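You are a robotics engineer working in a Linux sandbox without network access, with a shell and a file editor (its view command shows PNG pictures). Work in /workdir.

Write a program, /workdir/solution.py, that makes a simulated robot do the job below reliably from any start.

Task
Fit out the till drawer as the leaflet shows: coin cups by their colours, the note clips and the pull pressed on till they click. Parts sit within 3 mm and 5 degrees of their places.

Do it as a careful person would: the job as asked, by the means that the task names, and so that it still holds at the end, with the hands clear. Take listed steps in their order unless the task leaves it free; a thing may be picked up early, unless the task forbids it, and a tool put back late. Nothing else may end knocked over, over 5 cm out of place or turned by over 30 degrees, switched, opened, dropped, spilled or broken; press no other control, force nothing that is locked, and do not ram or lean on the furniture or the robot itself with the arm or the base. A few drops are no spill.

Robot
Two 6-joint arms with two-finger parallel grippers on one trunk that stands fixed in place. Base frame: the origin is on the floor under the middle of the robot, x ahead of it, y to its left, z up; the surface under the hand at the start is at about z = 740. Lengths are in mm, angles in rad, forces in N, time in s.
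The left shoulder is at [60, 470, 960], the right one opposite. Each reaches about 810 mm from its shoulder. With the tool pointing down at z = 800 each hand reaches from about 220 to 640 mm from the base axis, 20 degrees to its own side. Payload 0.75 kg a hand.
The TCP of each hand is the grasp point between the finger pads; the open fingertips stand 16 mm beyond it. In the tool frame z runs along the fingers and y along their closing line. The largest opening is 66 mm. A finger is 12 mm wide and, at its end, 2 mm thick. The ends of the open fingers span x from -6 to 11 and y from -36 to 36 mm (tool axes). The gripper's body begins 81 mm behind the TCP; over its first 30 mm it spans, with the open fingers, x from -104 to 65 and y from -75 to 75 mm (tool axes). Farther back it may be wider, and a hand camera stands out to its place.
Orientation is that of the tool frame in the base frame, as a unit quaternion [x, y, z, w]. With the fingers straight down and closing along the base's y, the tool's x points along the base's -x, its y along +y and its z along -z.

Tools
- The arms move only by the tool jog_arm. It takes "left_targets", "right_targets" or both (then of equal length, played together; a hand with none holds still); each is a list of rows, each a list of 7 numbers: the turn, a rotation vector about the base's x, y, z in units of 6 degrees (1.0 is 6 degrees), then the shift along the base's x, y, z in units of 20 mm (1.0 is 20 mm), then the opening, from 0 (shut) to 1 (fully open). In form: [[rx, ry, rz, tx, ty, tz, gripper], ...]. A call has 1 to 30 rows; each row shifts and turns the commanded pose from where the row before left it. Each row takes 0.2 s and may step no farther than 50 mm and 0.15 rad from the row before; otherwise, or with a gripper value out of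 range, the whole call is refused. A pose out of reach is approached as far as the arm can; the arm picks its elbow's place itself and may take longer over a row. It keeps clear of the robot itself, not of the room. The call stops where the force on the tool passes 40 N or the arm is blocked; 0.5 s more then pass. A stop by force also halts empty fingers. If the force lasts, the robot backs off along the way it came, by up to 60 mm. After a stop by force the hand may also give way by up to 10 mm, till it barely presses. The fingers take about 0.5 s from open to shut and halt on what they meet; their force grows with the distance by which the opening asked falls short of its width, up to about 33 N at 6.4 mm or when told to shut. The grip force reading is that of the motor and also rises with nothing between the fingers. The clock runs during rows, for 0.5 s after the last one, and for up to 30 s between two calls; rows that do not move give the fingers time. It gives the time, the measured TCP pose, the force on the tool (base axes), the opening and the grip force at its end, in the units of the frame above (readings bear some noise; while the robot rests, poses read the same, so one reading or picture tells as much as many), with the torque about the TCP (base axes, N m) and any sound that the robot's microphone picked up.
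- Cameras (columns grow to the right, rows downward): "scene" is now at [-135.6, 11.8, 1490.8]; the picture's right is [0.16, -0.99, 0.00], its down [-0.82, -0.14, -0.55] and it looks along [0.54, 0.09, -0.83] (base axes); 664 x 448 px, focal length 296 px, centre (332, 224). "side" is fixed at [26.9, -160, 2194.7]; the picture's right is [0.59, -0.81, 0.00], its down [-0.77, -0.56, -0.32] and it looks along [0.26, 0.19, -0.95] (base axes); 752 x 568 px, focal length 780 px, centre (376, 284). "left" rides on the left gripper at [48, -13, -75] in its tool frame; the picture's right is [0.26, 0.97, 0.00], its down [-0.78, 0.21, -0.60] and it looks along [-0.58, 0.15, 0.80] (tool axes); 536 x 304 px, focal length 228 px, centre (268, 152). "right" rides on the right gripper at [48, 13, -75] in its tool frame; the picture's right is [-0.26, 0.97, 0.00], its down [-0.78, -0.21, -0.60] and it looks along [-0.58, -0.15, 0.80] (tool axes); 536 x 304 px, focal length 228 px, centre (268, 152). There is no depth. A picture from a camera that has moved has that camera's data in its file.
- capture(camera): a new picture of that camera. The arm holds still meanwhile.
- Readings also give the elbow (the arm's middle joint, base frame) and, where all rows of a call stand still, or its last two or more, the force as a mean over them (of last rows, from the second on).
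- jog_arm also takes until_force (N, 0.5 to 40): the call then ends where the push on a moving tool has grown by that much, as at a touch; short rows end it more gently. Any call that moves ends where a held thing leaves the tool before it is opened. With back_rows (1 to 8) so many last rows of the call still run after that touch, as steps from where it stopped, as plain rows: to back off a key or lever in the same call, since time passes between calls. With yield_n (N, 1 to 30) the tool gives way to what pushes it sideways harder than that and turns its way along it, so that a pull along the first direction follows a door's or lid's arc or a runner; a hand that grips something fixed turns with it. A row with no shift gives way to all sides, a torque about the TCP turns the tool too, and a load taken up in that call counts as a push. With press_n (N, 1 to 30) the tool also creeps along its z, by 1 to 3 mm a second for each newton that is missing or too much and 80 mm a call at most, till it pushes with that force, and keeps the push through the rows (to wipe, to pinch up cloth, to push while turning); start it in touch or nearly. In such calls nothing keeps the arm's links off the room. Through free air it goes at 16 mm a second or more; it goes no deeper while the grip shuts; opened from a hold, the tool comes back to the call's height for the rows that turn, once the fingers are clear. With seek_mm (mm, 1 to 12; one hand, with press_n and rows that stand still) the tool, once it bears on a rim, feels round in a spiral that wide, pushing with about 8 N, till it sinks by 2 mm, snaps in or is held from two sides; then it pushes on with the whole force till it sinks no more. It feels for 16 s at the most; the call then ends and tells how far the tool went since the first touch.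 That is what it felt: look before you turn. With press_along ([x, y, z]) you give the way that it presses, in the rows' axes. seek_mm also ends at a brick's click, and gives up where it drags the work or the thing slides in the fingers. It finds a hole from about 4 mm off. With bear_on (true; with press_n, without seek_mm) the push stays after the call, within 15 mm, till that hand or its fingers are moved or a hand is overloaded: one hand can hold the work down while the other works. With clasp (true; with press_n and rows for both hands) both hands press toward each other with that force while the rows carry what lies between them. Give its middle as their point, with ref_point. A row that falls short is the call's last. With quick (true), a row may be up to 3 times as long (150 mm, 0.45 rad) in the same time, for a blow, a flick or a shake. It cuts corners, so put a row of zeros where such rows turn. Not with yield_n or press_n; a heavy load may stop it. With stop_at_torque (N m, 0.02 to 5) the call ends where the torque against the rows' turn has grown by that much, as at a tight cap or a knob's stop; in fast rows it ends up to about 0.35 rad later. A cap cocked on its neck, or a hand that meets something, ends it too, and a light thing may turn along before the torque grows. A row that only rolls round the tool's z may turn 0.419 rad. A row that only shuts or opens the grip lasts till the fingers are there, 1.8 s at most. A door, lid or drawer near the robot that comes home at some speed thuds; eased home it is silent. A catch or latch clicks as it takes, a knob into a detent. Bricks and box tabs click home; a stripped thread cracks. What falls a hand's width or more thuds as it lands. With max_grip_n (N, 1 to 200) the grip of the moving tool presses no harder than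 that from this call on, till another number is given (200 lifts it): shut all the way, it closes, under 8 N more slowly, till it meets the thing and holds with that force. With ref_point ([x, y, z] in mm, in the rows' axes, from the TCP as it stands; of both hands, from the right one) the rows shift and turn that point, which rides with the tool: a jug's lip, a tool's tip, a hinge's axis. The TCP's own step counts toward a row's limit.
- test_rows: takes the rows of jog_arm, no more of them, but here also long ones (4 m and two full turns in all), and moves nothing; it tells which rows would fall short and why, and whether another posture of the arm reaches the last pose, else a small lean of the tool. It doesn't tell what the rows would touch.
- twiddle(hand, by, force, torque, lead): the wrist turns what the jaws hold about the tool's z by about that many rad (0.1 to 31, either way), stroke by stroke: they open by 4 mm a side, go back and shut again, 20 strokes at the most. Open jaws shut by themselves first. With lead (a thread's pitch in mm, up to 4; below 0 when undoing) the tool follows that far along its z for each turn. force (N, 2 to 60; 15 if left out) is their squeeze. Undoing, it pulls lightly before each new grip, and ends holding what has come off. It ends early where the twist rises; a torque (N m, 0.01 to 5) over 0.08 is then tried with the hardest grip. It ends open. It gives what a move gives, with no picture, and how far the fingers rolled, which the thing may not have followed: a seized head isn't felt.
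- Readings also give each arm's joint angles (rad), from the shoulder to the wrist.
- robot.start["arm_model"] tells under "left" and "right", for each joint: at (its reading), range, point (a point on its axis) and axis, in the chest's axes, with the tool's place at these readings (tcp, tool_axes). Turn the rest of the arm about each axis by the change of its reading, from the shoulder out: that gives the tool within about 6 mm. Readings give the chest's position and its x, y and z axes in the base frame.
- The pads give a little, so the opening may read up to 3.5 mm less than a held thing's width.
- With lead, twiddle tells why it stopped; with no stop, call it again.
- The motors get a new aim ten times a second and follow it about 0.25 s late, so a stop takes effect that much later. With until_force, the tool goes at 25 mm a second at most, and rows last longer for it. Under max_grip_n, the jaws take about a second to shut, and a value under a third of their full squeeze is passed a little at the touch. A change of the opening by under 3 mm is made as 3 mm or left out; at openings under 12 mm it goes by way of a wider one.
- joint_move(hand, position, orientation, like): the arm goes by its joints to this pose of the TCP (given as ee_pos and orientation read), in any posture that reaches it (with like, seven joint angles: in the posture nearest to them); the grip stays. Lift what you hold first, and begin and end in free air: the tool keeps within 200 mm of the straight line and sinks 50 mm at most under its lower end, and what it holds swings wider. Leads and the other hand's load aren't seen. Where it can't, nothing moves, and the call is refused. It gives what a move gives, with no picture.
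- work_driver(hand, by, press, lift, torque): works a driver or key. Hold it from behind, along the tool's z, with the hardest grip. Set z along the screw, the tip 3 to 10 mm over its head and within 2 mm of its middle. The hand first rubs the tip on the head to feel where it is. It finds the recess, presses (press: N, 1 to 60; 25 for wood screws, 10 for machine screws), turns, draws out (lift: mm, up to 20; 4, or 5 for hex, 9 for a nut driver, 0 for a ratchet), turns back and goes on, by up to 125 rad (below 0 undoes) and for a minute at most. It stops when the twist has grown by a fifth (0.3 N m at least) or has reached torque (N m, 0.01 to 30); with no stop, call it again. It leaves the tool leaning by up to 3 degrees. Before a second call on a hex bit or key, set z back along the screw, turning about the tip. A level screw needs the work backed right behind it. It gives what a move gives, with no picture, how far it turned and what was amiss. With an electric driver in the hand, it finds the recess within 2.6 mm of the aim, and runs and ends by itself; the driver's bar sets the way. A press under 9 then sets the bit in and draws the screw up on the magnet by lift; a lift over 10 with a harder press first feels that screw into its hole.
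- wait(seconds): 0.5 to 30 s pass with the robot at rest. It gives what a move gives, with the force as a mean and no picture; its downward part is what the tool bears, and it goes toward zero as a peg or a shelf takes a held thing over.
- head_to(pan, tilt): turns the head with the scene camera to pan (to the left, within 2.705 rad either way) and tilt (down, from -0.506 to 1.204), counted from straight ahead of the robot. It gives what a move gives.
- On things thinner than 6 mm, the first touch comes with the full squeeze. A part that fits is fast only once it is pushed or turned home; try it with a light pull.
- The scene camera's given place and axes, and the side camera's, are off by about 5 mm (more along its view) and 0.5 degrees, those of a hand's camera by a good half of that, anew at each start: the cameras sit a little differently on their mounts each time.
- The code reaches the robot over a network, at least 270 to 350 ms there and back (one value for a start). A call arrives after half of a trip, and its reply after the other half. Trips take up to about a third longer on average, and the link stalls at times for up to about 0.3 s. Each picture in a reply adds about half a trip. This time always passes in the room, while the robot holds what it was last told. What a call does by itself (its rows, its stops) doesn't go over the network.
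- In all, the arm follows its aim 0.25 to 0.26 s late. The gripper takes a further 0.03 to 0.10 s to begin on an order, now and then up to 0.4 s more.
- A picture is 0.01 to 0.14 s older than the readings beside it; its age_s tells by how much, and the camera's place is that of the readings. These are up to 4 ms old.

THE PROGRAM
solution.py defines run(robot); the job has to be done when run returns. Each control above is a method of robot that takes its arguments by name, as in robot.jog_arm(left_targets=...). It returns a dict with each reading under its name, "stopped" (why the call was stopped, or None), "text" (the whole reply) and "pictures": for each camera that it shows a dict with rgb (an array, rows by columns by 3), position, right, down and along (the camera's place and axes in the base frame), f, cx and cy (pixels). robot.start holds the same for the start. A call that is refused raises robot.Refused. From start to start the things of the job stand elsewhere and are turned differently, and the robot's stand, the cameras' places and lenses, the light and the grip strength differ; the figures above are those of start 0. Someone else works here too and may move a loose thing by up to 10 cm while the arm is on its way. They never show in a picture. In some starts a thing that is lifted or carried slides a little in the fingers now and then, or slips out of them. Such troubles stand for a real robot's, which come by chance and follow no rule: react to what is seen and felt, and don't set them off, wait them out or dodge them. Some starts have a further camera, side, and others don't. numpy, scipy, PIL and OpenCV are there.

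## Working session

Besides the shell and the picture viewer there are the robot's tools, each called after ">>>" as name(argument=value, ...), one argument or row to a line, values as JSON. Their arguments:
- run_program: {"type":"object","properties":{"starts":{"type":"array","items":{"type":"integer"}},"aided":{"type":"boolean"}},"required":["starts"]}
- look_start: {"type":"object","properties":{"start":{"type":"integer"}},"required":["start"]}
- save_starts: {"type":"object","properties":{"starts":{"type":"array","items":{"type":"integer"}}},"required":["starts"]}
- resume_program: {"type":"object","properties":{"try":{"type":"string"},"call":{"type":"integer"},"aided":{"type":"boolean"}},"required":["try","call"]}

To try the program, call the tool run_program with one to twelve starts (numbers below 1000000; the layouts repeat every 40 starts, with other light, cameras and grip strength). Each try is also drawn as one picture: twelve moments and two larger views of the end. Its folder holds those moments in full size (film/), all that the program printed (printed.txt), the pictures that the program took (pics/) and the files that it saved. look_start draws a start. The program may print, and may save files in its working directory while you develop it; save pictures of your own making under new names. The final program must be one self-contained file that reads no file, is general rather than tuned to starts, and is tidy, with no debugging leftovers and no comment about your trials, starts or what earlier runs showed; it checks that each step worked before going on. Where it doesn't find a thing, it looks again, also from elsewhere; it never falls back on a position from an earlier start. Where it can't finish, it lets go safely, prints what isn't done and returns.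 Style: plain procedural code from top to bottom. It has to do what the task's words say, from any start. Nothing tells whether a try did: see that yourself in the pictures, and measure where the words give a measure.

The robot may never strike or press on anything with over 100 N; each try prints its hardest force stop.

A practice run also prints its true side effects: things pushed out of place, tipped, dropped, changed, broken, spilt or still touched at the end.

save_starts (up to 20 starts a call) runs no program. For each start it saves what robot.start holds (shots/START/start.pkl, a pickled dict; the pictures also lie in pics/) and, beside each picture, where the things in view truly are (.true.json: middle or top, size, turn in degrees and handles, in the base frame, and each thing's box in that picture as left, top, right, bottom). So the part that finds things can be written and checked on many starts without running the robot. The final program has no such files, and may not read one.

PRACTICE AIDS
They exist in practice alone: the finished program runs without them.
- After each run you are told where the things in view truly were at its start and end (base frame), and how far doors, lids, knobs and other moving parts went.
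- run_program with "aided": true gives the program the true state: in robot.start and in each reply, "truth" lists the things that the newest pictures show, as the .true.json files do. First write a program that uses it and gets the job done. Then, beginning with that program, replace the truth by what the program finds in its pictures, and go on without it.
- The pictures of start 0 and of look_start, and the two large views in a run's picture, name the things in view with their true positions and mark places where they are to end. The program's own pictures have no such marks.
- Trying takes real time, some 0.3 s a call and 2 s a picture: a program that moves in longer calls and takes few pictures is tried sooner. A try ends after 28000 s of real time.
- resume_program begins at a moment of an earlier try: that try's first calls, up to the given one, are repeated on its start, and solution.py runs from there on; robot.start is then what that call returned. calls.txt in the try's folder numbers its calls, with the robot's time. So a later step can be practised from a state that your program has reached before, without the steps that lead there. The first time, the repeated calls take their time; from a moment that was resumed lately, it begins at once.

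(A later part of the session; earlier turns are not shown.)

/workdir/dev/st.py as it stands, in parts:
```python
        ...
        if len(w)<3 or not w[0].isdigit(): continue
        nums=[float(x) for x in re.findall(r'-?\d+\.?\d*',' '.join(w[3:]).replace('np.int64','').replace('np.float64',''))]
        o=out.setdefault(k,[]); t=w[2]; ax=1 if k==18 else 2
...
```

```bash
cd /workdir && cat src/10_look.py
```

```text
# ---------------------------------------------------------------- looking for things and at things

def snap(camera):
    reply = world.robot.capture(camera=camera.name)
    shot, arm = reply['pictures'][camera.name], camera.parent
    camera.pic = picture(shot)
    dev_snap(camera, reply)  # dev
    if arm:
        arm.q = sharpen(arm.side, arm.q, arm.lens, shot['position'])
        imagine(arm)
    return shot


def quality(fit):
    return 0 if fit is None or fit.count <= 16 or fit.surprise > 40 else (fit.score + fit.weakest) / 2


def seated_spread(place, depth):
    """The spread of a part that is guided in its place but may stand that far out; and the frame that it is counted in."""
    along, radius = np.abs(place.way), place.kind.shape.radius
    tilts = np.minimum(np.where(along, 40, 57 * depth) / radius, 4)
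    return spread_of(np.where(along, depth, .5), tilts), pose(world.box) @ shift(*place.M[:3, 3])


def leeway(thing):
    """How a thing may have shifted unseen: a spread, and the frame that it is counted in."""
    arm = arm_of(thing)
    if arm:
        return spread_of((7, .2, 7), (.3, 8, .3)), arm.M @ shift(*PAD)
    if thing.parent is world.box:
        return next(seated_spread(place, 6) for place in world.places if place.part is thing)
    return free_play(thing.kind, pose(thing)), None


def best_fit(camera, thing):
    """Fits the thing where it is expected. Where that goes badly it looks wider, and then whether the thing has shifted."""
    fit = match(camera, thing)
    if fit is None or fit.count <= thing.kind.least:
        return None
    dev_fit(camera, thing, fit)  # dev

    def bettered(spread):
        again = max((match(camera, thing, spread=spread) for _ in range(2)), key=quality)
        dev_fit(camera, thing, again, 'again')  # dev
        return again if quality(again) > max(quality(fit) + .06, thing.kind.fair) and again.count > .6 * fit.count else None

    if quality(fit) < .58:
        fit = bettered(3 * relation(thing, camera)[1]) or fit
    if quality(fit) < .56 or fit.surprise > 20:
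        kept = world.cov.copy()
        loosen(thing, *leeway(thing))
        shifted = bettered(None)
        if shifted:
            return shifted
        world.cov = kept
    return fit


def own_edges(edges, rival):
    """Which of the edge points lie on no edge of the rival."""
    apart = edges.pixels[:, None] - rival.pixels
    return ~((np.abs((apart * rival.normal).sum(2)) < 2) & (norm(apart, axis=2) < 20) & (np.abs(edges.normal @ rival.normal.T) > .85)).any(1)


def turn_round(camera, thing, M):
    """Weighs frame M against those that look much the same, by the edges in which they differ. True if one of them wins."""
    exact, leads = spread_of(.05, .02), []
    for turn in thing.kind.unlike:
        fits = [match(camera, thing, M @ T, exact) for T in (np.eye(4), turn)]
        if None in fits:
            return False
        leads.append(np.subtract(*[(a.trust - .35)[own_edges(a.edges, b.edges)].sum() for a, b in (fits, fits[::-1])]))
    thing.leads = thing.leads + np.array(leads)
    dev_note('  way round', thing.name, np.round(leads, 1), np.round(thing.leads, 1))  # dev
    if thing.leads.min() > -2.5:
        return False
    turn = thing.kind.unlike[thing.leads.argmin()]
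    change = np.eye(len(world.cov))
    change[thing.slot, thing.slot] = adjoint(inv(turn))
    thing.M, thing.leads, world.cov = thing.M @ turn, 0 * thing.leads, change @ world.cov @ change.T
    return True


def certainty(thing):
    """By how much the thing's way round leads over the others."""
    return thing.leads.min(initial=np.inf)


def follow(camera, thing):
    """Learns the thing's place from the last picture. True if it is seen, False if it is gone, None if that can't be told."""
    fit = best_fit(camera, thing)
    for _ in range(2):
        if fit and fit.score > .35 and camera.parent and certainty(thing) < 15 and turn_round(camera, thing, pose(thing) @ frame_of(fit.twist)):
            fit = best_fit(camera, thing)
        else:
            break
    thing.quality = quality(fit)
    if thing.quality > thing.kind.fair:
        learn(thing, camera, fit)
        return True
    return False if fit and fit.count > 2 * thing.kind.least else None


def look(camera, *things):
    """Takes a picture and follows the box and the things in it. Tells whether the last of them is seen."""
    snap(camera)
    seen = None
    for thing in [world.box] * (known(world.box) and all(thing is not world.box for thing in things)) + list(things):
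        seen = thing.seen = follow(camera, thing)
    dev_done(camera)  # dev
    return seen


def detect(camera, things):
    """Looks in the last picture for those of the things whose place isn't known. The surest finds are taken first.
    For things that are hard to tell from shadows, a good find takes the place of a poor one."""
    def evidence(thing):
        return 0 if thing.M is None else 1 if thing.kind.plain or world.begun else thing.proof

    missing = {thing.name: thing for thing in things if evidence(thing) < .6}
    rounds = 1 if camera.parent else 2
    finds = [(*find, thing.kind) for thing in rounds * list(missing.values()) for find in judge_all(camera, thing)]
    dev_note('  finds', camera.name, {n: sorted([round(float(f[0]), 2) for f in finds if f[2].name == n])[:-5:-1] for n in missing})  # dev
    for score, M, kind in sorted(finds, key=lambda find: -find[0]):
        thing = min((thing for thing in things if thing.kind is kind), key=evidence)
        if score < max(kind.sure - .06 * (camera.parent is None), evidence(thing) + .05):
            continue
        taken = [(t.shape, pose(t)) for t in world.fixtures + world.parts if known(t) and t.name != kind.holder]
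        if np.mean(room_around(apply(M, kind.shape.inner), taken, 5, -np.inf) < 4) > (.2 if kind.grasps else .5):
            continue
        put(thing, None, M, free_play(kind, M) + spread_of((6, 6, 0), (0, 0, 1)))
        thing.leads, thing.doubts, thing.proof = np.zeros(len(kind.unlike)), 0, score
        thing.seen = follow(camera, thing)
        dev_note('  detect', thing.name, round(score, 2), M[:3, 3].round(), thing.seen)  # dev
        if not thing.seen and kind.grasps:
            lose(thing)
    dev_done(camera)  # dev


def corner_doubt(thing, spread, weights=np.eye(3)):
    """How unsure the thing's worst corner is in its worst direction."""
    slopes = [weights @ adjoint(shift(*-corner))[:3] for corner in (thing.shape.low, thing.shape.high)]
    return max(np.linalg.eigvalsh(J @ spread @ J.T)[-1] for J in slopes) ** .5


def view_gain(camera, things):
    """How much a picture would tell about the things."""
    view, gain = inv(pose(camera)), 0
    for thing in things:
        M = view @ pose(thing)
        others = neighbours(camera, thing, M)
        edges = visible_edges(camera.pic, thing.shape, M, others, view[:3, Z])
        info = edges.slope.T @ edges.slope / (4 + len(edges.index) / 30) * (len(edges.index) > 1.5 * thing.kind.least)
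        before = relation(thing, camera)[1] + spread_of(.3, .2)
        after = inv(inv(before) + info)
        gain += np.linalg.slogdet(before @ inv(after))[1] / 2 + 6 * np.log(corner_doubt(thing, before) / corner_doubt(thing, after))
        if certainty(thing) < 4:
            rival = visible_edges(camera.pic, thing.shape, M @ thing.kind.unlike[thing.leads.argmin()], others, view[:3, Z])
            gain += min(own_edges(edges, rival).sum() + own_edges(rival, edges).sum(), 40) / 4
    return gain


def views_of(arm, target, distance):
    """Tool frames from which the hand's camera looks down at a point, and their costs; the cheapest first."""
    count = 2500
    turns = rng.uniform(-np.pi, np.pi, (2, count))
    frames = spin(Z, turns[0]) @ spin(Y, np.pi - rng.uniform(0, 1.1, count)) @ spin(Z, turns[1])
    spots = apply(arm.camera.M, rng.uniform([-.4, -.3, 1], [.4, .15, 1], (count, 3)) * rng.uniform(.8, 1.3, (count, 1)) * distance)
    rays = unit(apply(frames, (spots - arm.camera.M[:3, 3])[:, None])[:, 0])
    frames[:, :3, 3] = target - apply(frames, spots[:, None])[:, 0]
    away = np.abs(backward(arm.side, frames) - arm.q).max(1)
    costs = np.where(rays[:, Z] < -.45, .4 * strain(arm, frames) + .7 * away + rays[:, Z], np.inf)
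    best = cheapest(costs + rng.uniform(0, 8, count), 80)
    return frames[best], costs[best]


def go_and_see(target, things=(), arms=None, distance=170, margin=22):
    """Brings the camera of a free hand to where it sees the most of the things. Gives that camera."""
    choices = []
    for arm in arms or [arm for arm in world.arms if not arm.held]:
        frames, costs = views_of(arm, target, distance)
        if len(frames) == 0:
            continue
        arm.opening, was = 66., arm.opening
        clear = arm_room(arm, backward(arm.side, frames), margin + 1) > margin
        arm.opening = was
        for M, cost in list(zip(frames[clear], costs[clear]))[:20]:
            imagine(arm, M)
            choices.append((cost + arm.parked - view_gain(arm.camera, things), arm, M))
        imagine(arm)
    if not choices:
        if distance > 330:
            raise Trouble('no place to look from')
        return go_and_see(target, things, arms, 1.3 * distance, margin)
    _, arm, M = min(choices, key=lambda choice: choice[0])
    if not other(arm).held:
        park(other(arm))
    arm.opening = 66.
    travel(arm, M)
    return arm.camera


def inspect(thing, *also):
    """Looks at a thing from a good place."""
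    camera = go_and_see(apply(pose(thing), thing.shape.middle), [thing, *also], distance=130 + .4 * thing.shape.radius)
    return look(camera, *also, thing)


def loose_parts():
    return [part for part in world.parts if part.M is not None and part.parent is None]


def review(camera):
    """Takes a picture and checks all the loose parts that it shows. What is missed more often than seen is gone."""
    things = loose_parts()
    look(camera, *filter(known, world.fixtures[1:]), *things)
    for thing in things:
        thing.doubts = max(thing.doubts + {True: -1, False: 1, None: 0}[thing.seen], -1)
        if thing.doubts > 0:
            dev_note('  gone', thing.name)  # dev
            lose(thing)


def find_lost():
    """Looks for what has gone missing since the last search."""
    if not known(world.box):
        search([world.box])
    if not known(world.box):
        raise Trouble('the box was not found')
    if world.unsought:
        search(world.parts)


def search(things):
    """Finds the things whose place isn't known: with the head's camera, then with the hands' all over the table."""
    for arm in world.arms:
        park(arm)
    look(world.scene)
    detect(world.scene, [thing for thing in things if thing.kind.plain and not may_be_perched(thing.kind)])
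    missing = {thing.name: thing.kind for thing in things if thing.M is None}
    hints = [suggest(world.scene, kind) for kind in missing.values()]
    spots = [thing.last[:3, 3] * [1, 1, 0] + [0, 0, TABLE] for thing in things if thing.M is None and thing.last is not None]
    spots += [frames[k][:3, 3] for k in range(6) for frames in hints if k < len(frames)]
    spots += [np.array([x, y, TABLE]) for y in range(540, -541, -180) for x in (280, 460, 640)]
    visited = []
    for spot in spots:
        if all(thing.M is not None for thing in things):
            break
        if over_table(spot) > -world.overhang and all(norm(spot - seen) > 70 for seen in visited):
            visited.append(spot)
            try:
                camera = go_and_see(spot, distance=230, margin=55)
            except Trouble:
                continue
            review(camera)
            detect(camera, world.fixtures)
            detect(camera, things + world.parts)
    world.unsought = False
```

```bash
cd /workdir && cat src/12_plan.py src/13_handle.py
```

```text
# ---------------------------------------------------------------- planning a part's way into the box

# Balls that fill the hand, as (x, y, z, radius, share of the opening).
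BALLS = np.array([(x, s * y, z, r, s / 2) for s in (-1, 1) for x, y, z, r in [(2.6, 2, 10, 7), (2, 6, -4, 12), (0, 11, -24, 19), (0, 15, -52, 28)]]
                 + [(0, y, -96, 36, 0) for y in (-50, 0, 50)] + [(45, 0, -84, 28, 0), (-75, 0, -112, 42, 0), (0, 0, -160, 55, 0)])


def study(kind):
    """Works out which two grasps leave room for each other, and which ones the table allows in each way of resting."""
    grasps = kind.grasps
    centres = apply(grasps.frames, BALLS[:, :3] + (grasps.widths + 14)[:, None, None] * BALLS[:, 4:] * [0, 1, 0]).astype('f4')
    kind.apart = np.ones((len(centres), len(centres)), bool)
    for a, b in np.ndindex(len(BALLS), len(BALLS)):
        kind.apart &= cdist(centres[:, a], centres[:, b], 'sqeuclidean') > (BALLS[a, 3] + BALLS[b, 3] + 4) ** 2
    frames = [shift(z=TABLE) @ rest @ grasps.frames for rest in kind.rests]
    kind.rest_costs = np.array([np.where((hand_room(world.arms[0], M, grasps.widths + 12, []) > 1.5) & (M[:, Z, Z] < -.45),
                                         4 * (1 + M[:, Z, Z]), np.inf) for M in frames])


def goal_of(place, short=0):
    """The frame in which the part is home, or that far short of it."""
    return pose(world.box) @ shift(*-short * place.way) @ place.M


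def back_wall_grasps():
    """The grasps by which the box can be held against the pull, and their costs."""
    frames = world.box.kind.grasps.frames
    aside = np.abs(apply(frames, PAD[None])[:, 0, X])
    return frames[aside < 100], aside[aside < 100] / 25


def holding_costs(arm, *bodies):
    frames, costs = back_wall_grasps()
    return costs + stance_cost(arm, pose(world.box) @ frames, 24, bodies_on_table() + list(bodies))


def placing_costs(arm, place, frames, widths):
    """For each way round that the part may go in, and each grasp."""
    goal, bodies, holding = goal_of(place, place.way[Y]), bodies_on_table(), holding_costs(other(arm)).min() if place.way[Y] else 0
    return holding + np.array([stance_cost(arm, goal @ turn @ frames, widths + 4, bodies) for turn in place.kind.alike])


def direct_costs(arm, place):
    """The placing costs of the held part, as it lies in the fingers."""
    part = arm.held
    costs = placing_costs(arm, place, inv(part.M)[None] @ shift(z=-1), part.width + 1)[:, 0]
    return costs + (np.inf if part.kind.grasps.costs[grasp_of(part)] >= 2 else 0)


def onward_costs(place):
    """For each arm and grasp: the cost of getting the part home from there, with changes of grip where they help."""
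    kind, grasps = place.kind, place.kind.grasps
    firm = grasps.costs < 2
    costs = np.full((2, len(firm)), np.inf)
    costs[:, firm] = [placing_costs(arm, place, grasps.frames[firm], grasps.widths[firm]).min(0) for arm in world.arms]
    for _ in range(3):
        taking = costs + grasps.costs
        passed = np.where(kind.apart, taking[::-1, None], np.inf).min(2) + place.passing[:, None]
        lifted = (kind.rest_costs[:, None] + taking).min(2) + place.setting
        costs = np.minimum(costs, np.minimum(passed, (kind.rest_costs + lifted.min(2, keepdims=True)).min(1)))
    return costs


def best_pick(parts, onward, whim=0):
    """The part, arm, grasp and opening to begin with."""
    choices = []
    for part in parts:
        grasps, bodies = part.kind.grasps, bodies_on_table(part)
        for arm, ahead in zip(world.arms, onward):
            able = np.flatnonzero(ahead < np.inf)
            for extra, fee in [(13, 0), (5, 2)] if len(able) else []:
                costs = stance_cost(arm, pose(part) @ grasps.frames[able], np.minimum(grasps.widths[able] + extra, 66), bodies)
                rise = apply(pose(part) @ grasps.frames[able], PAD[None])[:, 0, Z] - pose(part)[Z, 3]
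                costs += (grasps.costs + ahead)[able] + fee + whim * rng.random(len(able)) - rise / 3 * (part.shape.radius > 100)
                choices.append((costs.min(), part, arm, able[costs.argmin()], extra))
    cost, *choice = min(choices, key=lambda choice: choice[0], default=[np.inf])
    dev_note('pick cost', cost, [c.name for c in choice[:2]], choice[2:])  # dev
    if cost == np.inf:
        parts[0].misses += 2 * bool(choices)
        raise Trouble('no way to take a %s and get it to its place' % parts[0].name)
    return choice


def meeting(giver, grasp, width):
    """A tool frame for the giver at which the other hand can come and take the part by the grasp; or None."""
    taker, count = other(giver), 6000
    frames = np.tile(np.eye(4), (count, 1, 1))
    frames[:, :3, :3] = Rotation.from_quat(rng.normal(size=(count, 4))).as_matrix()
    frames[:, :3, 3] = rng.uniform([260, -130, 860], [480, 130, 1030], (count, 3))
    takes, back = frames @ giver.held.M @ grasp, shift(z=-55)
    costs = sum(strain(arm, M) + strain(arm, M @ back) for arm, M in [(giver, frames), (taker, takes)]) + frames[:, Z, 3] / 100
    found, taker.opening, was = None, min(width + 20, 66), taker.opening
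    for k in cheapest(costs, 12):
        imagine(taker, parking(taker))
        if arm_room(giver, backward(giver.side, frames[k:k + 1]), 30)[0] > 25:
            imagine(giver, frames[k])
            rooms = arm_room(taker, backward(taker.side, np.array([takes[k] @ back, takes[k]])), 30)
            if rooms[0] > 8 and rooms[1] > 1.5:
                found = frames[k]
                break
    taker.opening = was
    for arm in world.arms:
        imagine(arm)
    return found


def free_spot(part, rest, holds, keep_off=()):
    """A frame at which the part can rest in the given way, with room for each hold (arm, grasp, width); or None."""
    frames = standing_at(rng.uniform([190, -650, -np.pi], [720, 650, np.pi], (5000, 3))) @ rest
    costs = sum(strain(arm, frames @ grasp) for arm, grasp, _ in holds) + norm(frames[:, :3, 3] - pose(part)[:3, 3], axis=1) / 150
    costs[over_table(frames[:, :3, 3]) < part.shape.radius + 15] = np.inf
    best, bodies = cheapest(costs, 1200), bodies_on_table(part) + list(keep_off)
    room = room_around(apply(shift(z=13) @ frames[best], part.shape.skin[::3]), bodies, 25, -np.inf).min(1, initial=25)
    room[room_around(apply(shift(z=4) @ frames[best], part.shape.skin[::3]), bodies, 4, -np.inf).min(1, initial=4) < 3.5] = 0
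    costs[best] += np.where(room > 8, (25 - room) / 3, np.inf)
    best = best[cheapest(costs[best], 50)]
    costs = costs[best] + sum(stance_cost(arm, frames[best] @ grasp, width + 13, bodies) for arm, grasp, width in holds)
    return frames[best[costs.argmin()]] if costs.min(initial=np.inf) < np.inf else None
# ---------------------------------------------------------------- taking, passing and setting down

def grasp_of(part):
    """The index of the listed grasp that is nearest to the way in which the part is held."""
    probes = np.array([PAD, PAD + [20, 0, 0], PAD - [0, 0, 30]])
    return norm(apply(part.kind.grasps.frames, probes) - apply(inv(part.M), probes), axis=2).sum(1).argmin()


def close_on(arm, part, index):
    """Shuts the fingers on the part. The pads centre it and turn it square to themselves."""
    grasp, width = part.kind.grasps.frames[index], part.kind.grasps.widths[index]
    set_fingers(arm, 0, max_grip_n=part.kind.force)
    dev_note('closed', arm.name, part.name, width, arm.width)  # dev
    if not width - 5.5 < arm.width < width + 2.5:
        set_fingers(arm, width + 14)
        raise Trouble('the fingers did not close on the %s as they should' % part.name)
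    M = inv(arm.M) @ pose(part)
    across, pinch = (M @ grasp)[:3, Y], apply(M @ grasp, PAD)
    square = frame_of(np.r_[0, 0, 0, np.cross(across, [0, 1, 0])])
    M = shift(*pinch * [1, 0, 1]) @ square @ shift(*-pinch) @ M
    if part.parent is not None and part.parent.side:
        part.parent.held = None
    put(part, arm, arm.M @ M, spread_of((1, .15, 1), (.25, 1.5, .15)), arm.M @ shift(*PAD))
    arm.held, part.width = part, min(arm.width, width - .7)


def let_go(arm, extra=10):
    """Opens the fingers; the part stays where it is."""
    part, arm.held = arm.held, None
    put(part, None, pose(part), spread_of((1.5, 1.5, 1), (1, 1, 1.5)))
    set_fingers(arm, part.width + 1 + extra)


def take(part, arm, index, extra):
    """Comes down on a part that rests, and grips it."""
    grasp, width = part.kind.grasps.frames[index], part.kind.grasps.widths[index]
    park(other(arm))
    arm.opening, expected = 66., pose(part)
    travel(arm, shift(z=HOVER) @ expected @ grasp)
    loosen(part, part.kind.leeway / 16)
    seen = look(arm.camera, part)
    if not seen or certainty(part) < 3:
        if not inspect(part):
            lose(part)
            raise Trouble('the %s is not where it was' % part.name)
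        part.leads = part.leads + 1
        return False
    if np.abs(apply(pose(part), part.shape.corners) - apply(expected, part.shape.corners)).max() > 12:
        return False
    arm.opening, across = min(width + extra, 66), (pose(part) @ grasp)[:3, Y]
    up = unit([0, 0, 1] - across[Z] * across)
    slide(arm, shift(*30 * up) @ pose(part) @ grasp, 15)
    if look(arm.camera, part) is False:
        lift(arm, 40)
        return False
    part.misses += 1
    slide(arm, shift(*14 * up) @ pose(part) @ grasp, 10)
    if norm(gap(arm.M, shift(*14 * up) @ pose(part) @ grasp)[:3]) > 2:
        settle(arm, shift(*14 * up) @ pose(part) @ grasp, -up, 1)
    slide(arm, pose(part) @ grasp, 5)
    try:
        if norm(gap(arm.M, pose(part) @ grasp)[:3]) > 4:
            raise Trouble('the fingers met something on the way to the %s' % part.name)
        close_on(arm, part, index)
    except Trouble:
        lift(arm)
        loosen(part, *leeway(part))
        raise
    part.misses = 0
    return True


def check_held(arm):
    """Looks how the part lies in the fingers."""
    part = arm.held
    loosen(part, spread_of((1.5, 0, 1.5), (0, 1.5, 0)), arm.M @ shift(*PAD))
    return look(arm.camera, part)


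def pass_on(giver, index, M):
    """The other hand takes the part by the given grasp, with the giver's tool at frame M."""
    taker, part = other(giver), giver.held
    grasp, width = part.kind.grasps.frames[index], part.kind.grasps.widths[index]
    park(taker)
    travel(giver, M)
    check_held(giver)
    taker.opening = min(width + 20, 66)
    travel(taker, pose(part) @ grasp @ shift(z=-55))
    look(taker.camera, part)
    slide(taker, pose(part) @ grasp @ shift(z=-25))
    look(taker.camera, part)
    slide(taker, pose(part) @ grasp @ shift(z=-7), 8)
    slide(taker, pose(part) @ grasp, 5)
    given = part.width
    try:
        close_on(taker, part, index)
    except Trouble:
        slide(taker, taker.M @ shift(z=-55))
        raise
    set_fingers(giver, given + 16)
    slide(giver, giver.M @ shift(z=-55))
    park(giver)


def set_down(arm, M):
    """Sets the held part down so that it rests at frame M."""
    part = arm.held
    park(other(arm))
    box_was = pose(world.box)
    travel(arm, shift(z=HOVER) @ M @ inv(part.M))
    check_held(arm)
    if in_box(M[:3, 3]):
        M = pose(world.box) @ inv(box_was) @ M
    slide(arm, shift(z=8) @ M @ inv(part.M))
    slide(arm, shift(z=-1.5) @ M @ inv(part.M), 4, learning=0)
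    let_go(arm)
    lift(arm)


def put_away(arm):
    """Sets the held part down in any way in which it can rest."""
    part = arm.held
    for k in np.argsort(part.kind.rest_costs[:, grasp_of(part)]):
        M = free_spot(part, part.kind.rests[k], [(arm, inv(part.M), part.width)], [(world.box_room, pose(world.box))])
        if M is not None:
            return set_down(arm, M)
    raise Trouble('no free spot for the %s' % part.name)


def empty_hands():
    for arm in world.arms:
        if arm.held:
            put_away(arm)


def nudge(part):
    """Pushes a part that cannot be taken toward more room and nearer to an arm."""
    count, choices = 8000, []
    skin, others = apply(pose(part), part.shape.skin), bodies_on_table(part)
    middle, turns, touches = skin.mean(0), rng.uniform(-np.pi, np.pi, (3, count)), rng.choice(skin, count)
    ways = spin(Z, turns[0])[:, :3, X]
    starts = spin(Z, turns[1]) @ spin(Y, np.pi - rng.uniform(0, 1.1, count)) @ spin(Z, turns[2]) @ shift(*-TIP)
    starts[:, :3, 3] += touches - 12 * ways - [0, 0, 5]
    ends = starts.copy()
    ends[:, :3, 3] += 50 * ways
    room = room_around(rng.choice(skin, 60) + 38 * ways[:, None] + [0, 0, 3], others, 12, -np.inf).min(1)
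    losses = norm(middle + 38 * ways - [400, np.copysign(330, middle[Y]), TABLE], axis=1) / 5 + np.where(room > 0, -room / 2, np.inf)
    losses += np.abs(np.cross(touches - middle, ways)[:, Z]) / 6 + touches[:, Z] / 4
    for arm in world.arms:
        best = cheapest(strain(arm, starts) + strain(arm, ends) + losses, 400)
        costs = stance_cost(arm, starts[best], 0, bodies_on_table()) + stance_cost(arm, ends[best], 0, others) + losses[best]
        choices += [(costs[k], arm, best[k]) for k in cheapest(costs, 1)]
    if not choices:
        raise Trouble('the %s can be neither taken nor pushed' % part.name)
    _, arm, k = min(choices, key=lambda choice: choice[0])
    dev_note('MARK', 'NUDGE')  # dev
    park(other(arm))
    arm.opening = 0
    travel(arm, shift(z=HOVER) @ starts[k])
    slide(arm, shift(z=10) @ starts[k])
    lose(part)
    slide(arm, starts[k], 5, learning=0)
    slide(arm, ends[k], 5, learning=0)
    lift(arm)


def change_grip(arm, place, limit):
    """Passes the held part on or sets it down, if that leads home at a cost under the limit.
    Each kind of change that is tried costs more from then on, so that no way is tried for ever."""
    part, kind, grasps, side = arm.held, place.kind, place.kind.grasps, int(arm is world.arms[1])
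    for _ in range(8):
        taking = onward_costs(place) + grasps.costs
        passing = np.where(kind.apart[grasp_of(part)], place.passing[side] + taking[1 - side], np.inf)
        setting = place.setting[side, :, :, None] + (kind.rest_costs + kind.rest_costs[:, [grasp_of(part)]])[:, None] + taking
        dev_note('change', passing.min(), setting.min())  # dev
        if min(passing.min(), setting.min()) >= limit:
            break
        if passing.min() < setting.min():
            for index in cheapest(passing, 10):
                place.passing[side] += .5
                M = meeting(arm, grasps.frames[index], grasps.widths[index])
                if M is not None:
                    pass_on(arm, index, M)
                    return True
        else:
            rest, taker, _ = np.unravel_index(setting.argmin(), setting.shape)
            for index in cheapest(setting[rest, taker], 5):
                place.setting[side, rest, taker] += 2
                M = free_spot(part, kind.rests[rest], [(arm, inv(part.M), part.width), (world.arms[taker], grasps.frames[index], grasps.widths[index])])
                if M is not None:
                    set_down(arm, M)
                    return True
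    return False
```

```bash
cd /workdir/dev && for r in "100 796 830" "104 934 998" "98 917 940" "107 920 926"; do set -- $r; echo "== $1"; awk -v a=$2 -v b=$3 '$1>=a && $1<=b' ../runs/040_start$1/trace.txt | grep -v "fit \|finds\|way round\|truth\|offsets" | uniq | sed 's/np.int64//g; s/np.float64//g' | cut -c1-150 | awk '!s[$0]++' | head -30; done
```

```text
== 100
796 1628 RESULT note clip True True [-0.54 -0.43  0.71] [-0.1   0.12  1.86]
796 1628 STEP 17 note clip cpu 91 real 1921
796 1628 pick cost 13.51 ['note clip', 'right'] [(44), 13]
801 1637 TROUBLE the note clip is not where it was
806 1645   detect note clip 0.47 [ 421. -429.  752.] True
806 1645 pick cost 14.98 ['note clip', 'right'] [(249), 13]
810 1653 TROUBLE the note clip is not where it was
815 1664   detect note clip 0.67 [ 594. -214.  751.] True
815 1664 pick cost 0.96 ['note clip', 'right'] [(55), 13]
819 1672 TROUBLE the note clip is not where it was
826 1687   detect note clip 0.47 [ 181. -400.  751.] False
826 1687   detect note clip 0.46 [ 183. -403.  754.] False
828 1691   detect note clip 0.51 [ 162. -507.  751.] True
828 1691 pick cost inf ['note clip', 'left'] [(0), 13]
828 1691 TROUBLE no way to take a note clip and get it to its place
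828 1691 TROUBLE the note clip can be neither taken nor pushed
828 1691 STEP 18 pull cpu 110 real 1983
828 1691 pick cost 5.82 ['pull', 'right'] [(69), 13]
== 104
934 2005 RESULT note clip True True [-0.7  -0.59 -0.42] [ 0.41 -0.13  0.64]
934 2005 STEP 17 note clip cpu 75 real 2155
934 2005 pick cost 11.8 ['note clip', 'left'] [(81), 13]
943 2022 TROUBLE the fingers met something on the way to the note clip
944 2024 pick cost 11.71 ['note clip', 'left'] [(81), 13]
952 2036 TROUBLE the fingers met something on the way to the note clip
953 2038 MARK NUDGE
962 2060   detect note clip 0.58 [698. 574. 748.] True
962 2060 pick cost 0.55 ['note clip', 'left'] [(53), 13]
966 2067 TROUBLE the note clip is not where it was
987 2112   detect note clip 0.52 [612. 363. 767.] True
987 2112 pick cost 2.16 ['note clip', 'left'] [(53), 13]
991 2122 TROUBLE the note clip is not where it was
996 2132   detect note clip 0.46 [953. 117. 745.] True
996 2132 pick cost inf ['note clip', 'left'] [(0), 13]
996 2132 TROUBLE no way to take a note clip and get it to its place
996 2132 TROUBLE the note clip can be neither taken nor pushed
996 2132 STEP 18 pull cpu 92 real 2260
996 2132 box cost 120.04 37.54 [469.26 155.73] 10.25 []
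== 98
917 1950 RESULT note clip True True [ 0.13 -0.65 -0.59] [ 0.35 -0.15  0.59]
917 1950 STEP 17 note clip cpu 66 real 2076
917 1950 pick cost inf ['note clip', 'left'] [(0), 13]
917 1950 TROUBLE no way to take a note clip and get it to its place
917 1950 MARK NUDGE
928 1979   detect note clip 0.52 [ 682. -745.  750.] True
928 1979 pick cost 12.15 ['note clip', 'right'] [(254), 13]
933 1992 TROUBLE the note clip is not where it was
938 2002   detect note clip 0.55 [ 876. -586.  755.] True
938 2002 pick cost inf ['note clip', 'left'] [(0), 13]
938 2002 TROUBLE no way to take a note clip and get it to its place
938 2002 TROUBLE the note clip can be neither taken nor pushed
938 2002 STEP 18 pull cpu 76 real 2125
938 2002 pick cost 9.75 ['pull', 'right'] [(110), 13]
== 107
923 1888 RESULT note clip True True [ 0.26 -0.81 -0.04] [0.33 0.97 4.13]
923 1888 STEP 17 note clip cpu 80 real 2088
923 1888 pick cost inf [] []
923 1888 TROUBLE no way to take a note clip and get it to its place
923 1888 STEP 18 pull cpu 81 real 2089
923 1888 pick cost 14.45 ['pull', 'left'] [(109), 13]
```

```bash
cd /workdir/dev && ls ../runs/040_start100 | grep -v ck_ ; ls ../runs/040_start100/film; for r in 100 104 98 107 97; do echo "== $r"; grep "detect note clip\|gone" ../runs/040_start$r/trace.txt | head -14 | cut -c1-90; done; cat ov.py
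```

```text
calls.txt
film
film.png
jogs.pkl
pics
printed.txt
solution.py
trace.txt
v
views.pkl
00_0s.png
01_48s.png
02_122s.png
03_187s.png
04_293s.png
05_585s.png
06_723s.png
07_944s.png
08_1165s.png
09_1433s.png
10_1767s.png
11_1800s.png
== 100
34 73   detect note clip 0.67 [474. 337. 767.] True
34 73   detect note clip 0.6 [483. 229. 767.] True
43 98   gone pull
43 98   detect note clip 0.71 [586. 223. 750.] True
60 137   detect note clip 0.58 [579. 171. 750.] True
64 145   gone note clip
71 164   detect note clip 0.48 [ 352. -565.  757.] True
806 1645   detect note clip 0.47 [ 421. -429.  752.] True
815 1664   detect note clip 0.67 [ 594. -214.  751.] True
826 1687   detect note clip 0.47 [ 181. -400.  751.] False
826 1687   detect note clip 0.46 [ 183. -403.  754.] False
828 1691   detect note clip 0.51 [ 162. -507.  751.] True
== 104
35 89   detect note clip 0.7 [661. 178. 750.] True
35 89   detect note clip 0.69 [562. 246. 750.] True
35 89   detect note clip 0.61 [612. 463. 750.] True
35 89   detect note clip 0.53 [625. 328. 768.] True
962 2060   detect note clip 0.58 [698. 574. 748.] True
987 2112   detect note clip 0.52 [612. 363. 767.] True
996 2132   detect note clip 0.46 [953. 117. 745.] True
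== 98
35 87   detect note clip 0.77 [559. 207. 767.] True
35 87   detect note clip 0.63 [710. 232. 750.] True
35 87   detect note clip 0.62 [549.  99. 767.] True
42 104   gone yellow cup
42 104   detect note clip 0.61 [647. 100. 750.] True
928 1979   detect note clip 0.52 [ 682. -745.  750.] True
938 2002   detect note clip 0.55 [ 876. -586.  755.] True
== 107
34 88   detect note clip 0.77 [632. 323. 768.] True
34 88   detect note clip 0.74 [697. 399. 750.] True
34 88   detect note clip 0.61 [605. 393. 750.] True
43 109   detect note clip 0.69 [629. 527. 750.] True
120 261   gone grey cup
== 97
35 71   detect note clip 0.76 [582. 334. 767.] True
35 71   detect note clip 0.76 [569. 454. 750.] True
35 71   detect note clip 0.69 [576. 280. 767.] True
35 71   detect note clip 0.48 [601. 263. 750.] None
42 86   detect note clip 0.79 [570. 227. 768.] True
"""ov.py RUN cols scale call...  : overlays of the believed world on the pictures"""
from lib import *
def loadall(f):
    out=[]
    with open(f,'rb') as h:
        while True:
            try: out.append(pickle.load(h))
            except EOFError: return out
def shapes():
    S={'box':box_shape(),'leaflet':leaflet_shape(),'rack':rack_shape(),'rail':rail_shape(),'long divider':divider_shape(290,SHORT_SLOTS,1,'walnut'),'short divider':divider_shape(208,(-87,-31),-1,'birch'),'front':front_shape(),'note clip':clip_shape(),'pull':pull_shape()}
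    for c in('red','yellow','grey'): S[c+' cup']=cup_shape(c)
    for h,s in(('left',1),('right',-1)): S[h]=hand_shape(s); S[h+' finger0']=finger_shape(-1); S[h+' finger1']=finger_shape(1)
    return S
def loadview(run,call):
    v=[v for v in loadall(f'/workdir/runs/{run}/views.pkl') if v['call']==call][-1]; v['rgb']=cv2.imread(f'/workdir/runs/{run}/v/{call}.png')[...,::-1]; return v
if __name__=='__main__':
    os.system('rm -f /workdir/v/m.png')
    run=glob.glob('/workdir/runs/'+sys.argv[1]+'*')[0].split('/')[-1]; S=shapes(); ims=[]
    for a in sys.argv[4:]:
        raw=a.endswith('r'); a=a.rstrip('r').split(':'); v=loadview(run,int(a[0])); pic=picture(v)
        B=[(S[n],inv(v['C'])@M) for n,M in v['bodies'] if n in S and n!=v['cam']]; sc=2 if len(a)==1 else 4
        im=overlay(pic,B,show=[] if raw else None,scale=sc)
        if len(a)>1: x,y=int(a[1]),int(a[2]); im=np.ascontiguousarray(im[y*4:y*4+608,x*4:x*4+1072])
        cv2.putText(im,a[0]+v['cam'][0],(5,28),0,1,(0,255,0),2); ims.append(im)
    mont(ims,int(sys.argv[2]),float(sys.argv[3]))
```

```bash
cd /workdir && cat src/07_find.py src/11_kinds.py
```

```text
# ---------------------------------------------------------------- finding things whose place is not known

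# Brightness, red over green and green over blue, as logarithms counted from the table's.
TONES = dict(table=[(-.9, .6), (-.1, .07), (-.1, .08)], birch=[(-.6, 1.1), (.13, .34), (.19, .52)],
             oak=[(-.9, .7), (.3, .52), (.4, .9)], walnut=[(-2, .25), (.21, .65), (.18, .7)],
             red=[(-2.6, .4), (.6, 2.2), (-.1, .8)], yellow=[(-1.8, .7), (.2, .75), (.65, 3)],
             brass=[(-1.8, 1.1), (.12, .7), (.4, 3)], grey=[(-1.7, .5), (.045, .2), (.01, .17)],
             black=[(-3, -.15), (.02, .32), (-.03, .32)], green=[(-1.2, .6), (-.16, .1), (.2, .7)],
             white=[(.15, 1.2), (.03, .22), (.02, .24)])
WOOD_TOPS = dict(birch=(.65, .18, .23), walnut=(.02, .3, .27), oak=(.4, .33, .44))
RELIEF_MIDDLE = np.array([950, 950])


def on_level(pic, C, pixels, height):
    """Where the rays through the pixels of a camera at frame C come down to a height."""
    rays = rays_through(pic, pixels) @ C[:3, :3].T
    return C[:3, 3] + rays * ((height - C[Z, 3]) / np.minimum(rays[:, Z], -1e-6))[:, None]


def pixel_grid(pic, step):
    return np.mgrid[:pic.size[1]:step, :pic.size[0]:step][::-1].reshape(2, -1).T


def covered(pic, bodies):
    mask = np.zeros(pic.rgb.shape[:2], 'u1')
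    if bodies:
        for outline in stage(pic, bodies, np.zeros(3)).pixels:
            cv2.fillConvexPoly(mask, cv2.convexHull(np.clip(outline, -9000, 9000).round().astype('i4')), 1)
    return mask > 0


def colour_map(camera, colour):
    """How well each pixel suits a colour, from 0 to 1. The table's top serves to balance the white."""
    pic = camera.pic
    if not pic.maps:
        tone, pixels = np.log(cv2.GaussianBlur(pic.rgb, None, .6) + 6) @ MIX.T, pixel_grid(pic, 4)
        spots = on_level(pic, pose(camera), pixels, TABLE)
        free = ~covered(pic, bodies_in_view(camera))[pixels[:, 1], pixels[:, 0]]
        pixels = pixels[free & (np.abs(spots[:, :2] - [520, 0]) < [190, 520]).all(1)]
        if len(pixels) > 150 or not hasattr(camera, 'table_tone'):
            camera.table_tone = np.median(tone[pixels[:, 1], pixels[:, 0]] if len(pixels) else tone[0], 0)
        pic.maps['tone'] = tone - camera.table_tone
    if colour not in pic.maps:
        low, high = np.array(TONES[colour], 'f4').T
        within = np.minimum(pic.maps['tone'] - low, high - pic.maps['tone']) / np.array([.3, .05, .06], 'f4')
        pic.maps[colour] = np.clip(within.min(2) + .5, 0, 1)
    return pic.maps[colour]


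def outline_table(camera):
    """Keeps the lines that bound the table's top."""
    suits = cv2.morphologyEx((colour_map(camera, 'table') > .5).astype('u1'), cv2.MORPH_OPEN, np.ones((3, 3)))
    _, labels, stats, _ = cv2.connectedComponentsWithStats(cv2.dilate(suits, np.ones((15, 15))))
    pixels = np.argwhere(labels * suits == 1 + stats[1:, cv2.CC_STAT_AREA].argmax())[:, ::-1]
    spots = on_level(camera.pic, pose(camera), pixels, TABLE)[:, :2]
    world.table = ConvexHull(spots[spots[:, X] > PLATFORM + 45]).equations


def over_table(points):
    """How far inside the table's outline each point is."""
    return -(points[..., :2] @ world.table[:, :2].T + world.table[:, 2]).max(-1)


def resting(shape, turn=np.eye(4), height=0):
    """The frame, over the table's top, of a shape that is turned so and rests at that height."""
    return shift(z=height - apply(turn, shape.corners)[..., Z].min()) @ turn @ shift(*-shape.middle * [1, 1, 0])


def standing_at(spots):
    """Frames from rows of (x, y, yaw), on the box's floor where that is under them, else on the table."""
    M = spin(Z, spots[:, 2])
    M[:, :2, 3], M[:, Z, 3] = spots[:, :2], TABLE
    if known(world.box):
        M[:, Z, 3] += FLOOR * in_box(M[:, :3, 3])
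    return M


def in_box(points):
    return within(apply(inv(pose(world.box)), points)[..., :2], world.box.shape.low[:2], world.box.shape.high[:2])


def relief():
    """The heights of what is known to lie on the table, in cells of a millimetre."""
    heights = np.full(2 * RELIEF_MIDDLE[::-1], TABLE, 'f4')
    pieces = [corners for shape, M in bodies_on_table() for corners in apply(M, shape.corners)]
    for corners in sorted(pieces, key=lambda corners: corners[:, Z].max()):
        if corners[:, Z].max() < TABLE + 90:
            cv2.fillConvexPoly(heights, cv2.convexHull((corners[:, :2] + RELIEF_MIDDLE).round().astype('i4')), corners[:, Z].max())
    return cv2.erode(heights, np.ones((3, 3)))


def let_down(shape, rests, spots, ground):
    """Frames from rows of (x, y, yaw, two tilts). The shape lies on the ground, tilted only where that brings it lower."""
    level = spin(Z, spots[:, 2])
    level[:, :2, 3], level[:, Z, 3] = spots[:, :2], TABLE
    if ground is None:
        return level @ rests
    tilts = spots[:, 3:].T.clip(-.75, .75)
    frames = np.vstack([level @ rests, level @ spin(X, tilts[0]) @ spin(Y, tilts[1]) @ rests])
    points = apply(frames, shape.points[::len(shape.points) // 120])
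    frames[:, Z, 3] += (sample(ground, points[..., :2] + RELIEF_MIDDLE) - points[..., Z]).max(1)
    level, tilted = np.split(frames, 2)
    return np.where(apply(tilted - level, shape.middle[None])[..., Z:] < -.5, tilted, level)


def scatter(camera, kind, rests, pixels, rate, ground):
    """Frames at which a thing rests in one of the given ways, drawn over the pixels and bred for a good rating."""
    shape, count, levels = kind.shape, 9000, [0] if ground is None else [0, 0, 10, 30, 50]
    ways, yaws = rng.integers(len(rests), size=count), rng.uniform(*kind.yaws, count)
    anchors = apply(spin(Z, yaws) @ rests[ways], rng.choice(shape.points, (count, 1)))[:, 0]
    under = on_level(camera.pic, pose(camera), rng.choice(pixels, count), TABLE + rng.choice(levels, count) + anchors[:, Z])
    spots = np.c_[(under - anchors)[:, :2], yaws, rng.normal(size=(count, 2)) * .3]
    scores = rate(let_down(shape, rests[ways], spots, ground))
    for keep, size in [(300, .25), (210, .15), (150, .08), (120, .04), (120, .02)]:
        best = np.argsort(-scores)[:keep]
        tries = spots[best, None] + rng.normal(size=(len(best), 16, 5)) * size * np.array([shape.radius, shape.radius, 1.3, 1.3, 1])
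        tries[:, 0], ways = spots[best], ways[best]
        rated = rate(let_down(shape, rests[np.repeat(ways, 16)], tries.reshape(-1, 5), ground)).reshape(-1, 16)
        spots, scores = tries[np.arange(len(best)), rated.argmax(1)], rated.max(1)
    return let_down(shape, rests[ways], spots, ground)


def clues(camera, colour):
    """Two layers over the picture: how well the colour suits and how strong an edge is, where no known thing accounts for them.
    Also the pixels that are worth trying."""
    pic, suits = camera.pic, colour_map(camera, colour)
    hidden, lines = np.zeros(suits.shape, bool), np.zeros(suits.shape, 'u1')
    for shape, M in bodies_in_view(camera):
        mask = covered(pic, [(shape, M)])
        if shape is world.box.shape and world.begun:
            for pixel in project(pic, apply(M, shape.points)).clip(-9000, 9000).astype(int).tolist():
                cv2.circle(lines, pixel, 3, 1, -1)
        elif all(shape is not fixture.shape for fixture in world.fixtures):
            lines |= mask
        if mask.any() and all(shape is not fixture.shape for fixture in world.fixtures) and (suits[mask].mean() > .3 or not world.begun):
            hidden |= mask
    slopes = np.hypot(*(norm(cv2.Sobel(pic.tone, -1, a, 1 - a), axis=2) for a in (0, 1)))
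    layers = np.dstack([np.where(hidden, .3, suits), np.where(lines, .2, np.minimum(slopes / 1.2, 1))]).astype('f4')
    layers[[0, -1]] = layers[:, [0, -1]] = .2
    pixels = np.argwhere((suits > .6) & (~hidden | (layers[..., 1] > .4)))[:, ::-1]
    return layers, pixels[over_table(on_level(pic, pose(camera), pixels, TABLE + 15)) > -world.overhang]


def suggest(camera, kind):
    """Frames at which a thing of this kind, resting or in its holder, covers a patch of its colour; the best first."""
    pic, C, shape = camera.pic, pose(camera), kind.shape
    layers, pixels = clues(camera, shape.colour)
    if len(pixels) < 12:
        return []
    pick = rng.permutation(len(shape.points))[:70]
    points = shape.points[pick]
    probes = np.vstack([shape.inner[pick], points + (2 + 2.5 * (C[Z, 3] - TABLE) / pic.f) * shape.outward[pick], points])

    def rate(frames):
        inner, outer, edge = np.split(sample(layers, project(pic, apply(inv(C) @ frames, probes))), 3, 1)
        return inner[..., 0].mean(1) - .7 * outer[..., 0].mean(1) + .6 * edge[..., 1].mean(1)

    def distinct(frames):
        found = []
        for M in frames[np.argsort(-rate(frames))]:
            if len(found) < 10 and over_table(apply(M, shape.middle)) > 10 - world.overhang:
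                if all(norm(apply(M, points) - apply(better, points), axis=1).mean() > .2 * shape.radius for better in found):
                    found.append(M)
        return found

    rests, ground = np.array(kind.rests[:None if world.begun else kind.usual]), relief() if may_be_perched(kind) else None
    found = distinct(scatter(camera, kind, rests, pixels, rate, ground)) if len(rests) else []
    for holder in world.fixtures:
        if holder.name == kind.holder and known(holder):
            found += distinct(pose(holder) @ kind.homes)
    if world.begun and known(world.box):
        found += [goal_of(place) for place in world.places if place.kind is kind and place.part is None]
    return found


def may_be_perched(kind):
    """Once the work has begun, a part may have fallen onto other things."""
    return world.begun and any(place.kind is kind for place in world.places)


def free_play(kind, M):
    """The spread of a loose thing that seems to lie at frame M."""
    level = any((np.abs(M[Z] - rest[Z] - [0, 0, 0, TABLE]) < [.05, .05, .05, 2.5]).all() for rest in kind.rests)
    return kind.leeway if level or not may_be_perched(kind) else spread_of(5, 5)


def other_wood(camera, shape, M, index):
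    """Whether the upper face, next to the given edge points of a wooden shape at frame M, looks like another wood."""
    rise = shape.outward[index] @ M[Z, :3]
    upper = index[rise > .4]
    if shape.colour not in WOOD_TOPS or len(upper) < 6:
        return False
    points = shape.points[upper] - 2.8 * unit(shape.outward[upper] - np.outer(rise[rise > .4], M[Z, :3]))
    tone = np.median(sample(camera.pic.maps['tone'], project(camera.pic, apply(inv(pose(camera)) @ M, points))), 0)
    return shape.colour != min(WOOD_TOPS, key=lambda wood: norm((tone - WOOD_TOPS[wood]) * [1, 3, 3]))


def judge(camera, thing, M):
    """Fits the thing from frame M on. Gives how sure it is that the thing is there, and the fitted frame."""
    turn = np.kron(np.eye(2), M[:3, :3].T)
    fit = match(camera, thing, M, turn @ free_play(thing.kind, M) @ turn.T)
    if fit is None:
        return 0, M
    M = M @ frame_of(fit.twist)
    inner = project(camera.pic, apply(inv(pose(camera)) @ M, thing.shape.inner)[fit.edges.index])
    suits = sample(colour_map(camera, thing.shape.colour), inner).mean()
    suits -= .5 * (thing is not world.box and other_wood(camera, thing.shape, M, fit.edges.index))
    return (fit.score + .5 * (fit.weakest - fit.score + .05)) * min(1, .3 + suits) * fit.count / (fit.count + 8), M


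def judge_all(camera, thing):
    """Judges each suggested frame. Fits that are not good are begun anew, shifted along the thing's length."""
    finds = sorted((judge(camera, thing, M) for M in suggest(camera, thing.kind)), key=lambda find: -find[0])
    for k in 3 * list(range(len(finds)))[:3]:
        if .15 < finds[k][0] < .6:
            finds[k] = max(finds[k], judge(camera, thing, finds[k][1] @ shift(rng.normal() * thing.shape.radius / 4)), key=lambda find: find[0])
    return finds
# ---------------------------------------------------------------- the kinds of things, and how a hand can hold them

PAD, TIP = np.array([2.3, 0, 11]), np.array([2.6, 0, 16])
PASSING, SETTING_DOWN = 6., 6.


def grasps_on(shape, sites):
    """All ways to pinch a shape. A site is (point between the pads, closing direction, width, cost)."""
    rows = []
    for point, across, width, cost in sites:
        base = shift(*point)
        base[:3, :3] = Rotation.align_vectors([across], [[0, 1, 0]])[0].as_matrix()
        rows += [(base @ spin(Y, lean) @ spin(Z, turn) @ shift(*-PAD), width, cost)
                 for lean in np.arange(0, 360, 15) * DEG for turn in (0, np.pi)]
    frames, widths, costs = map(np.array, zip(*rows))
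    clear = np.all([hand_room(arm, frames, widths + 2, [(shape, np.eye(4))], 2, -np.inf) > .5 for arm in world.arms], 0)
    return Record(frames=frames[clear], widths=widths[clear], costs=costs[clear])


def make_kind(name, shape, sites=(), turns=(np.eye(4),), alike=(), unlike=(), **more):
    """turns: the ways it can rest on the table, the usual ones first. homes: the frames it can have in its holder.
    Turned by a frame in alike it is the same; by one in unlike it only looks much the same."""
    traits = dict(usual=1, plain=True, force=200, holder=None, least=16, sure=.42, fair=.38, push=12, snaps=False,
                  yaws=(-np.pi, np.pi), leeway=spread_of((6, 6, .5), (.4, .4, min(8, 300 / shape.radius))))
    return Record(name=name, shape=shape, grasps=grasps_on(shape, sites) if sites else None, unlike=unlike,
                  rests=[resting(shape, turn) for turn in turns], alike=np.array([np.eye(4), *alike]), **{**traits, **more})


def make_kinds():
    ex, ey, ez = np.eye(3)
    upright, half = [np.eye(4)], [spin(axis, np.pi) for axis in (X, Y, Z)]
    flat, aside = ([spin(axis, s * np.pi / 2) for s in (-1, 1)] for axis in (X, Y))

    def board(name, shape, spots, turns, **more):
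        _, thick, tall = shape.high - shape.low
        sites = [((x, 0, s * (tall / 2 - 9)), ey, round(thick), (x / 70) ** 2) for x in spots for s in (-1, 1)]
        sites += [((x, s * (5 - thick / 4), 0), ez, tall, 2 + (x / 70) ** 2) for x in spots for s in (-1, 1)]
        homes = np.array([shift(0, y, 4 + tall / 2) @ turn for y in np.arange(-170, 171, 2) for turn in upright + half[2:]])
        pokes = [((x, 0, tall / 2), np.pi / 2) for x in spots]
        return make_kind(name, shape, sites, turns, holder='rack', homes=homes, pokes=pokes,
                         leeway=spread_of((5, 5, 2), (1, 1, 2)), **more)

    walls = [((x, 111, 34), ey, 10, 0) for x in (-130, -88, -56, -16, 16, 56, 88, 130)] + [((0, 111, 40), ey, 10, 1)]
    walls += [((x, y, 44), ex, 11, 0) for x in (-146.5, 146.5) for y in (-91, -53, -5, 40, 85)]
    kinds = [make_kind('box', box_shape(), walls, least=60, fair=.47, leeway=spread_of((7, 7, .1), (.03, .03, 2))),
             make_kind('leaflet', leaflet_shape(), yaws=(-2.1, -1), sure=.35, leeway=spread_of((10, 10, .5), (.4, .6, 3))),
             make_kind('rack', rack_shape(), sure=.22), make_kind('rail', rail_shape(), sure=.35),
             board('long divider', divider_shape(290, SHORT_SLOTS, 1, 'walnut'), (-96, -48, -18, 18, 48, 96), flat,
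                   alike=half[2:], unlike=half[:1], usual=0, entry=46, guided=40, push=0),
             board('short divider', divider_shape(208, (-87, -31), -1, 'birch'), (-59, -10, 20, 50, 78), flat,
                   unlike=half, usual=0, entry=34, guided=8),
             board('front', front_shape(), (-90, -45, 0, 45, 90), upright + flat, unlike=half[2:], entry=46, guided=40)]
    sites = [(np.multiply(point, s), *more) for s in (-1, 1) for point, *more in
             [((0, 0, 14.5), ey, 49, 0), ((0, 0, 13.5), ex, 32, .5), ((12, 0, 0), ey, 49, 2), ((0, 19, 0), ex, 32, 2)]]
    pokes = [((0, 23 * s, 20), np.pi / 2) for s in (-1, 1)] + [((14.5 * s, 0, 20), 0) for s in (-1, 1)]
    kinds += [make_kind(colour + ' cup', cup_shape(colour), sites, upright + [flat[0], aside[0], half[0]], alike=half[2:],
                        unlike=half[:1], entry=40, guided=18, pokes=pokes, force=15, push=6, plain=colour != 'grey') for colour in ('red', 'yellow', 'grey')]
    sites = [((0, 0, 13.5), ex, 20, .5), ((0, 0, 13.3), ey, 16.4, 0), ((0, 0, -8), ey, 16.4, 3), ((0, 0, 6), ex, 20, 2)]
    sites += [((0, y, z), across, width, 2) for y, z in [(-36, -8.3), (-60, -18.3)] for across, width in [(ex, 16.2), ((0, -.385, .923), 2.7)]]
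    kinds.append(make_kind('note clip', clip_shape(), sites, aside + [spin(X, -12.5 * DEG), spin(X, 155 * DEG)], holder='rail',
                           homes=np.array([shift(x, 0, 27.3) @ turn for x in np.arange(-100, 101, 2) for turn in upright + half[2:]]),
                           usual=2, plain=False, entry=10.5, guided=6, pokes=[((0, 0, 16.5), yaw) for yaw in (0, np.pi / 2)], push=28, snaps=True))
    sites = [((x, -10, z), ey, 10, abs(x) / 10) for x in (-7, 0, 7) for z in (-6, 6)]
    sites += [((x, -10, 0), ez, 15.6, 2 + abs(x) / 20) for x in (-30, 0, 30)]
    kinds.append(make_kind('pull', pull_shape(), sites, upright + flat[1:], alike=half[1:2], entry=8, guided=5, push=0, snaps=True))
    return {kind.name: kind for kind in kinds}


def list_places():
    """The leaflet's steps: which kind of part goes where in the box, and along which way.
    Cups come in on a slant, which sets the first of two against its wall and the second against the first.
    The pull leans out a little, which keeps the inner finger off the front."""
    ex, ey, ez = np.eye(3)
    places = []

    def add(name, M, way=-ez, slant=0 * ex, beyond=0 * ex):
        kind = world.kinds[name]
        setting = SETTING_DOWN + 3 * (1 - np.eye(2))[:, None] + 6 * (np.arange(len(kind.rests)) >= kind.usual)[:, None]
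        places.append(Record(number=len(places), kind=kind, M=M, way=way, slant=slant, beyond=beyond, part=None, clicks=0, done=False, box_tries=0,
                             passing=np.full(2, PASSING), setting=setting))

    for y in LONG_SLOTS[::-1]:
        add('long divider', shift(0, y, FLOOR + 13))
    for x in SHORT_SLOTS:
        add('short divider', shift(x, 6, FLOOR + 13) @ spin(Z, np.pi / 2))
    add('front', shift(0, FRONT_SLOT, FLOOR + 23))
    for k, colour in enumerate(3 * ['red'] + 3 * ['yellow'] + 2 * ['grey']):
        side = -1 if k < 6 else 1
        add(colour + ' cup', shift(NOTCHES[k // 2] + side * (16.5, -16.5)[k % 2], np.mean(LONG_SLOTS), FLOOR + 20),
            slant=.16 * side * ex, beyond=(1.5, 4.9)[k % 2] * side * ex)
    for x in NOTCHES:
        add('note clip', shift(x, 111, 36))
    add('pull', shift(0, FRONT_SLOT, FLOOR + 23) @ spin(X, 3 * DEG) @ shift(y=-13), ey)
    return places


def add_thing(kind):
    return add_node(kind.name, None, None, spread_of(0, 0), kind.shape, kind=kind, seen=None, last=None, misses=0, leads=np.zeros(0))
```

```bash
cd /workdir/dev && python3 - <<'E'
import cv2,glob,numpy as np
ims=[]
for r in (100,104,98,107,97,105):
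    f=sorted(glob.glob(f'/workdir/runs/040_start{r}/film/*'))
    a,b=cv2.imread(f[0]),cv2.imread(f[-1]); print(a.shape)
    for im in (a,b):
        im=cv2.resize(im,(664,448)) if im.shape[1]<900 else cv2.resize(im,(664,448))
        cv2.putText(im,str(r),(5,25),0,1,(0,255,0),2); ims.append(im)
m=np.vstack([np.hstack(ims[i:i+2]) for i in (0,2,4)])
cv2.imwrite('/workdir/v/m.png',m)
m=np.vstack([np.hstack(ims[i:i+2]) for i in (6,8,10)])
cv2.imwrite('/workdir/v/m2.png',m)
E
```

```text
(400, 640, 3)
(400, 640, 3)
(400, 640, 3)
(400, 640, 3)
(400, 640, 3)
(400, 640, 3)
```

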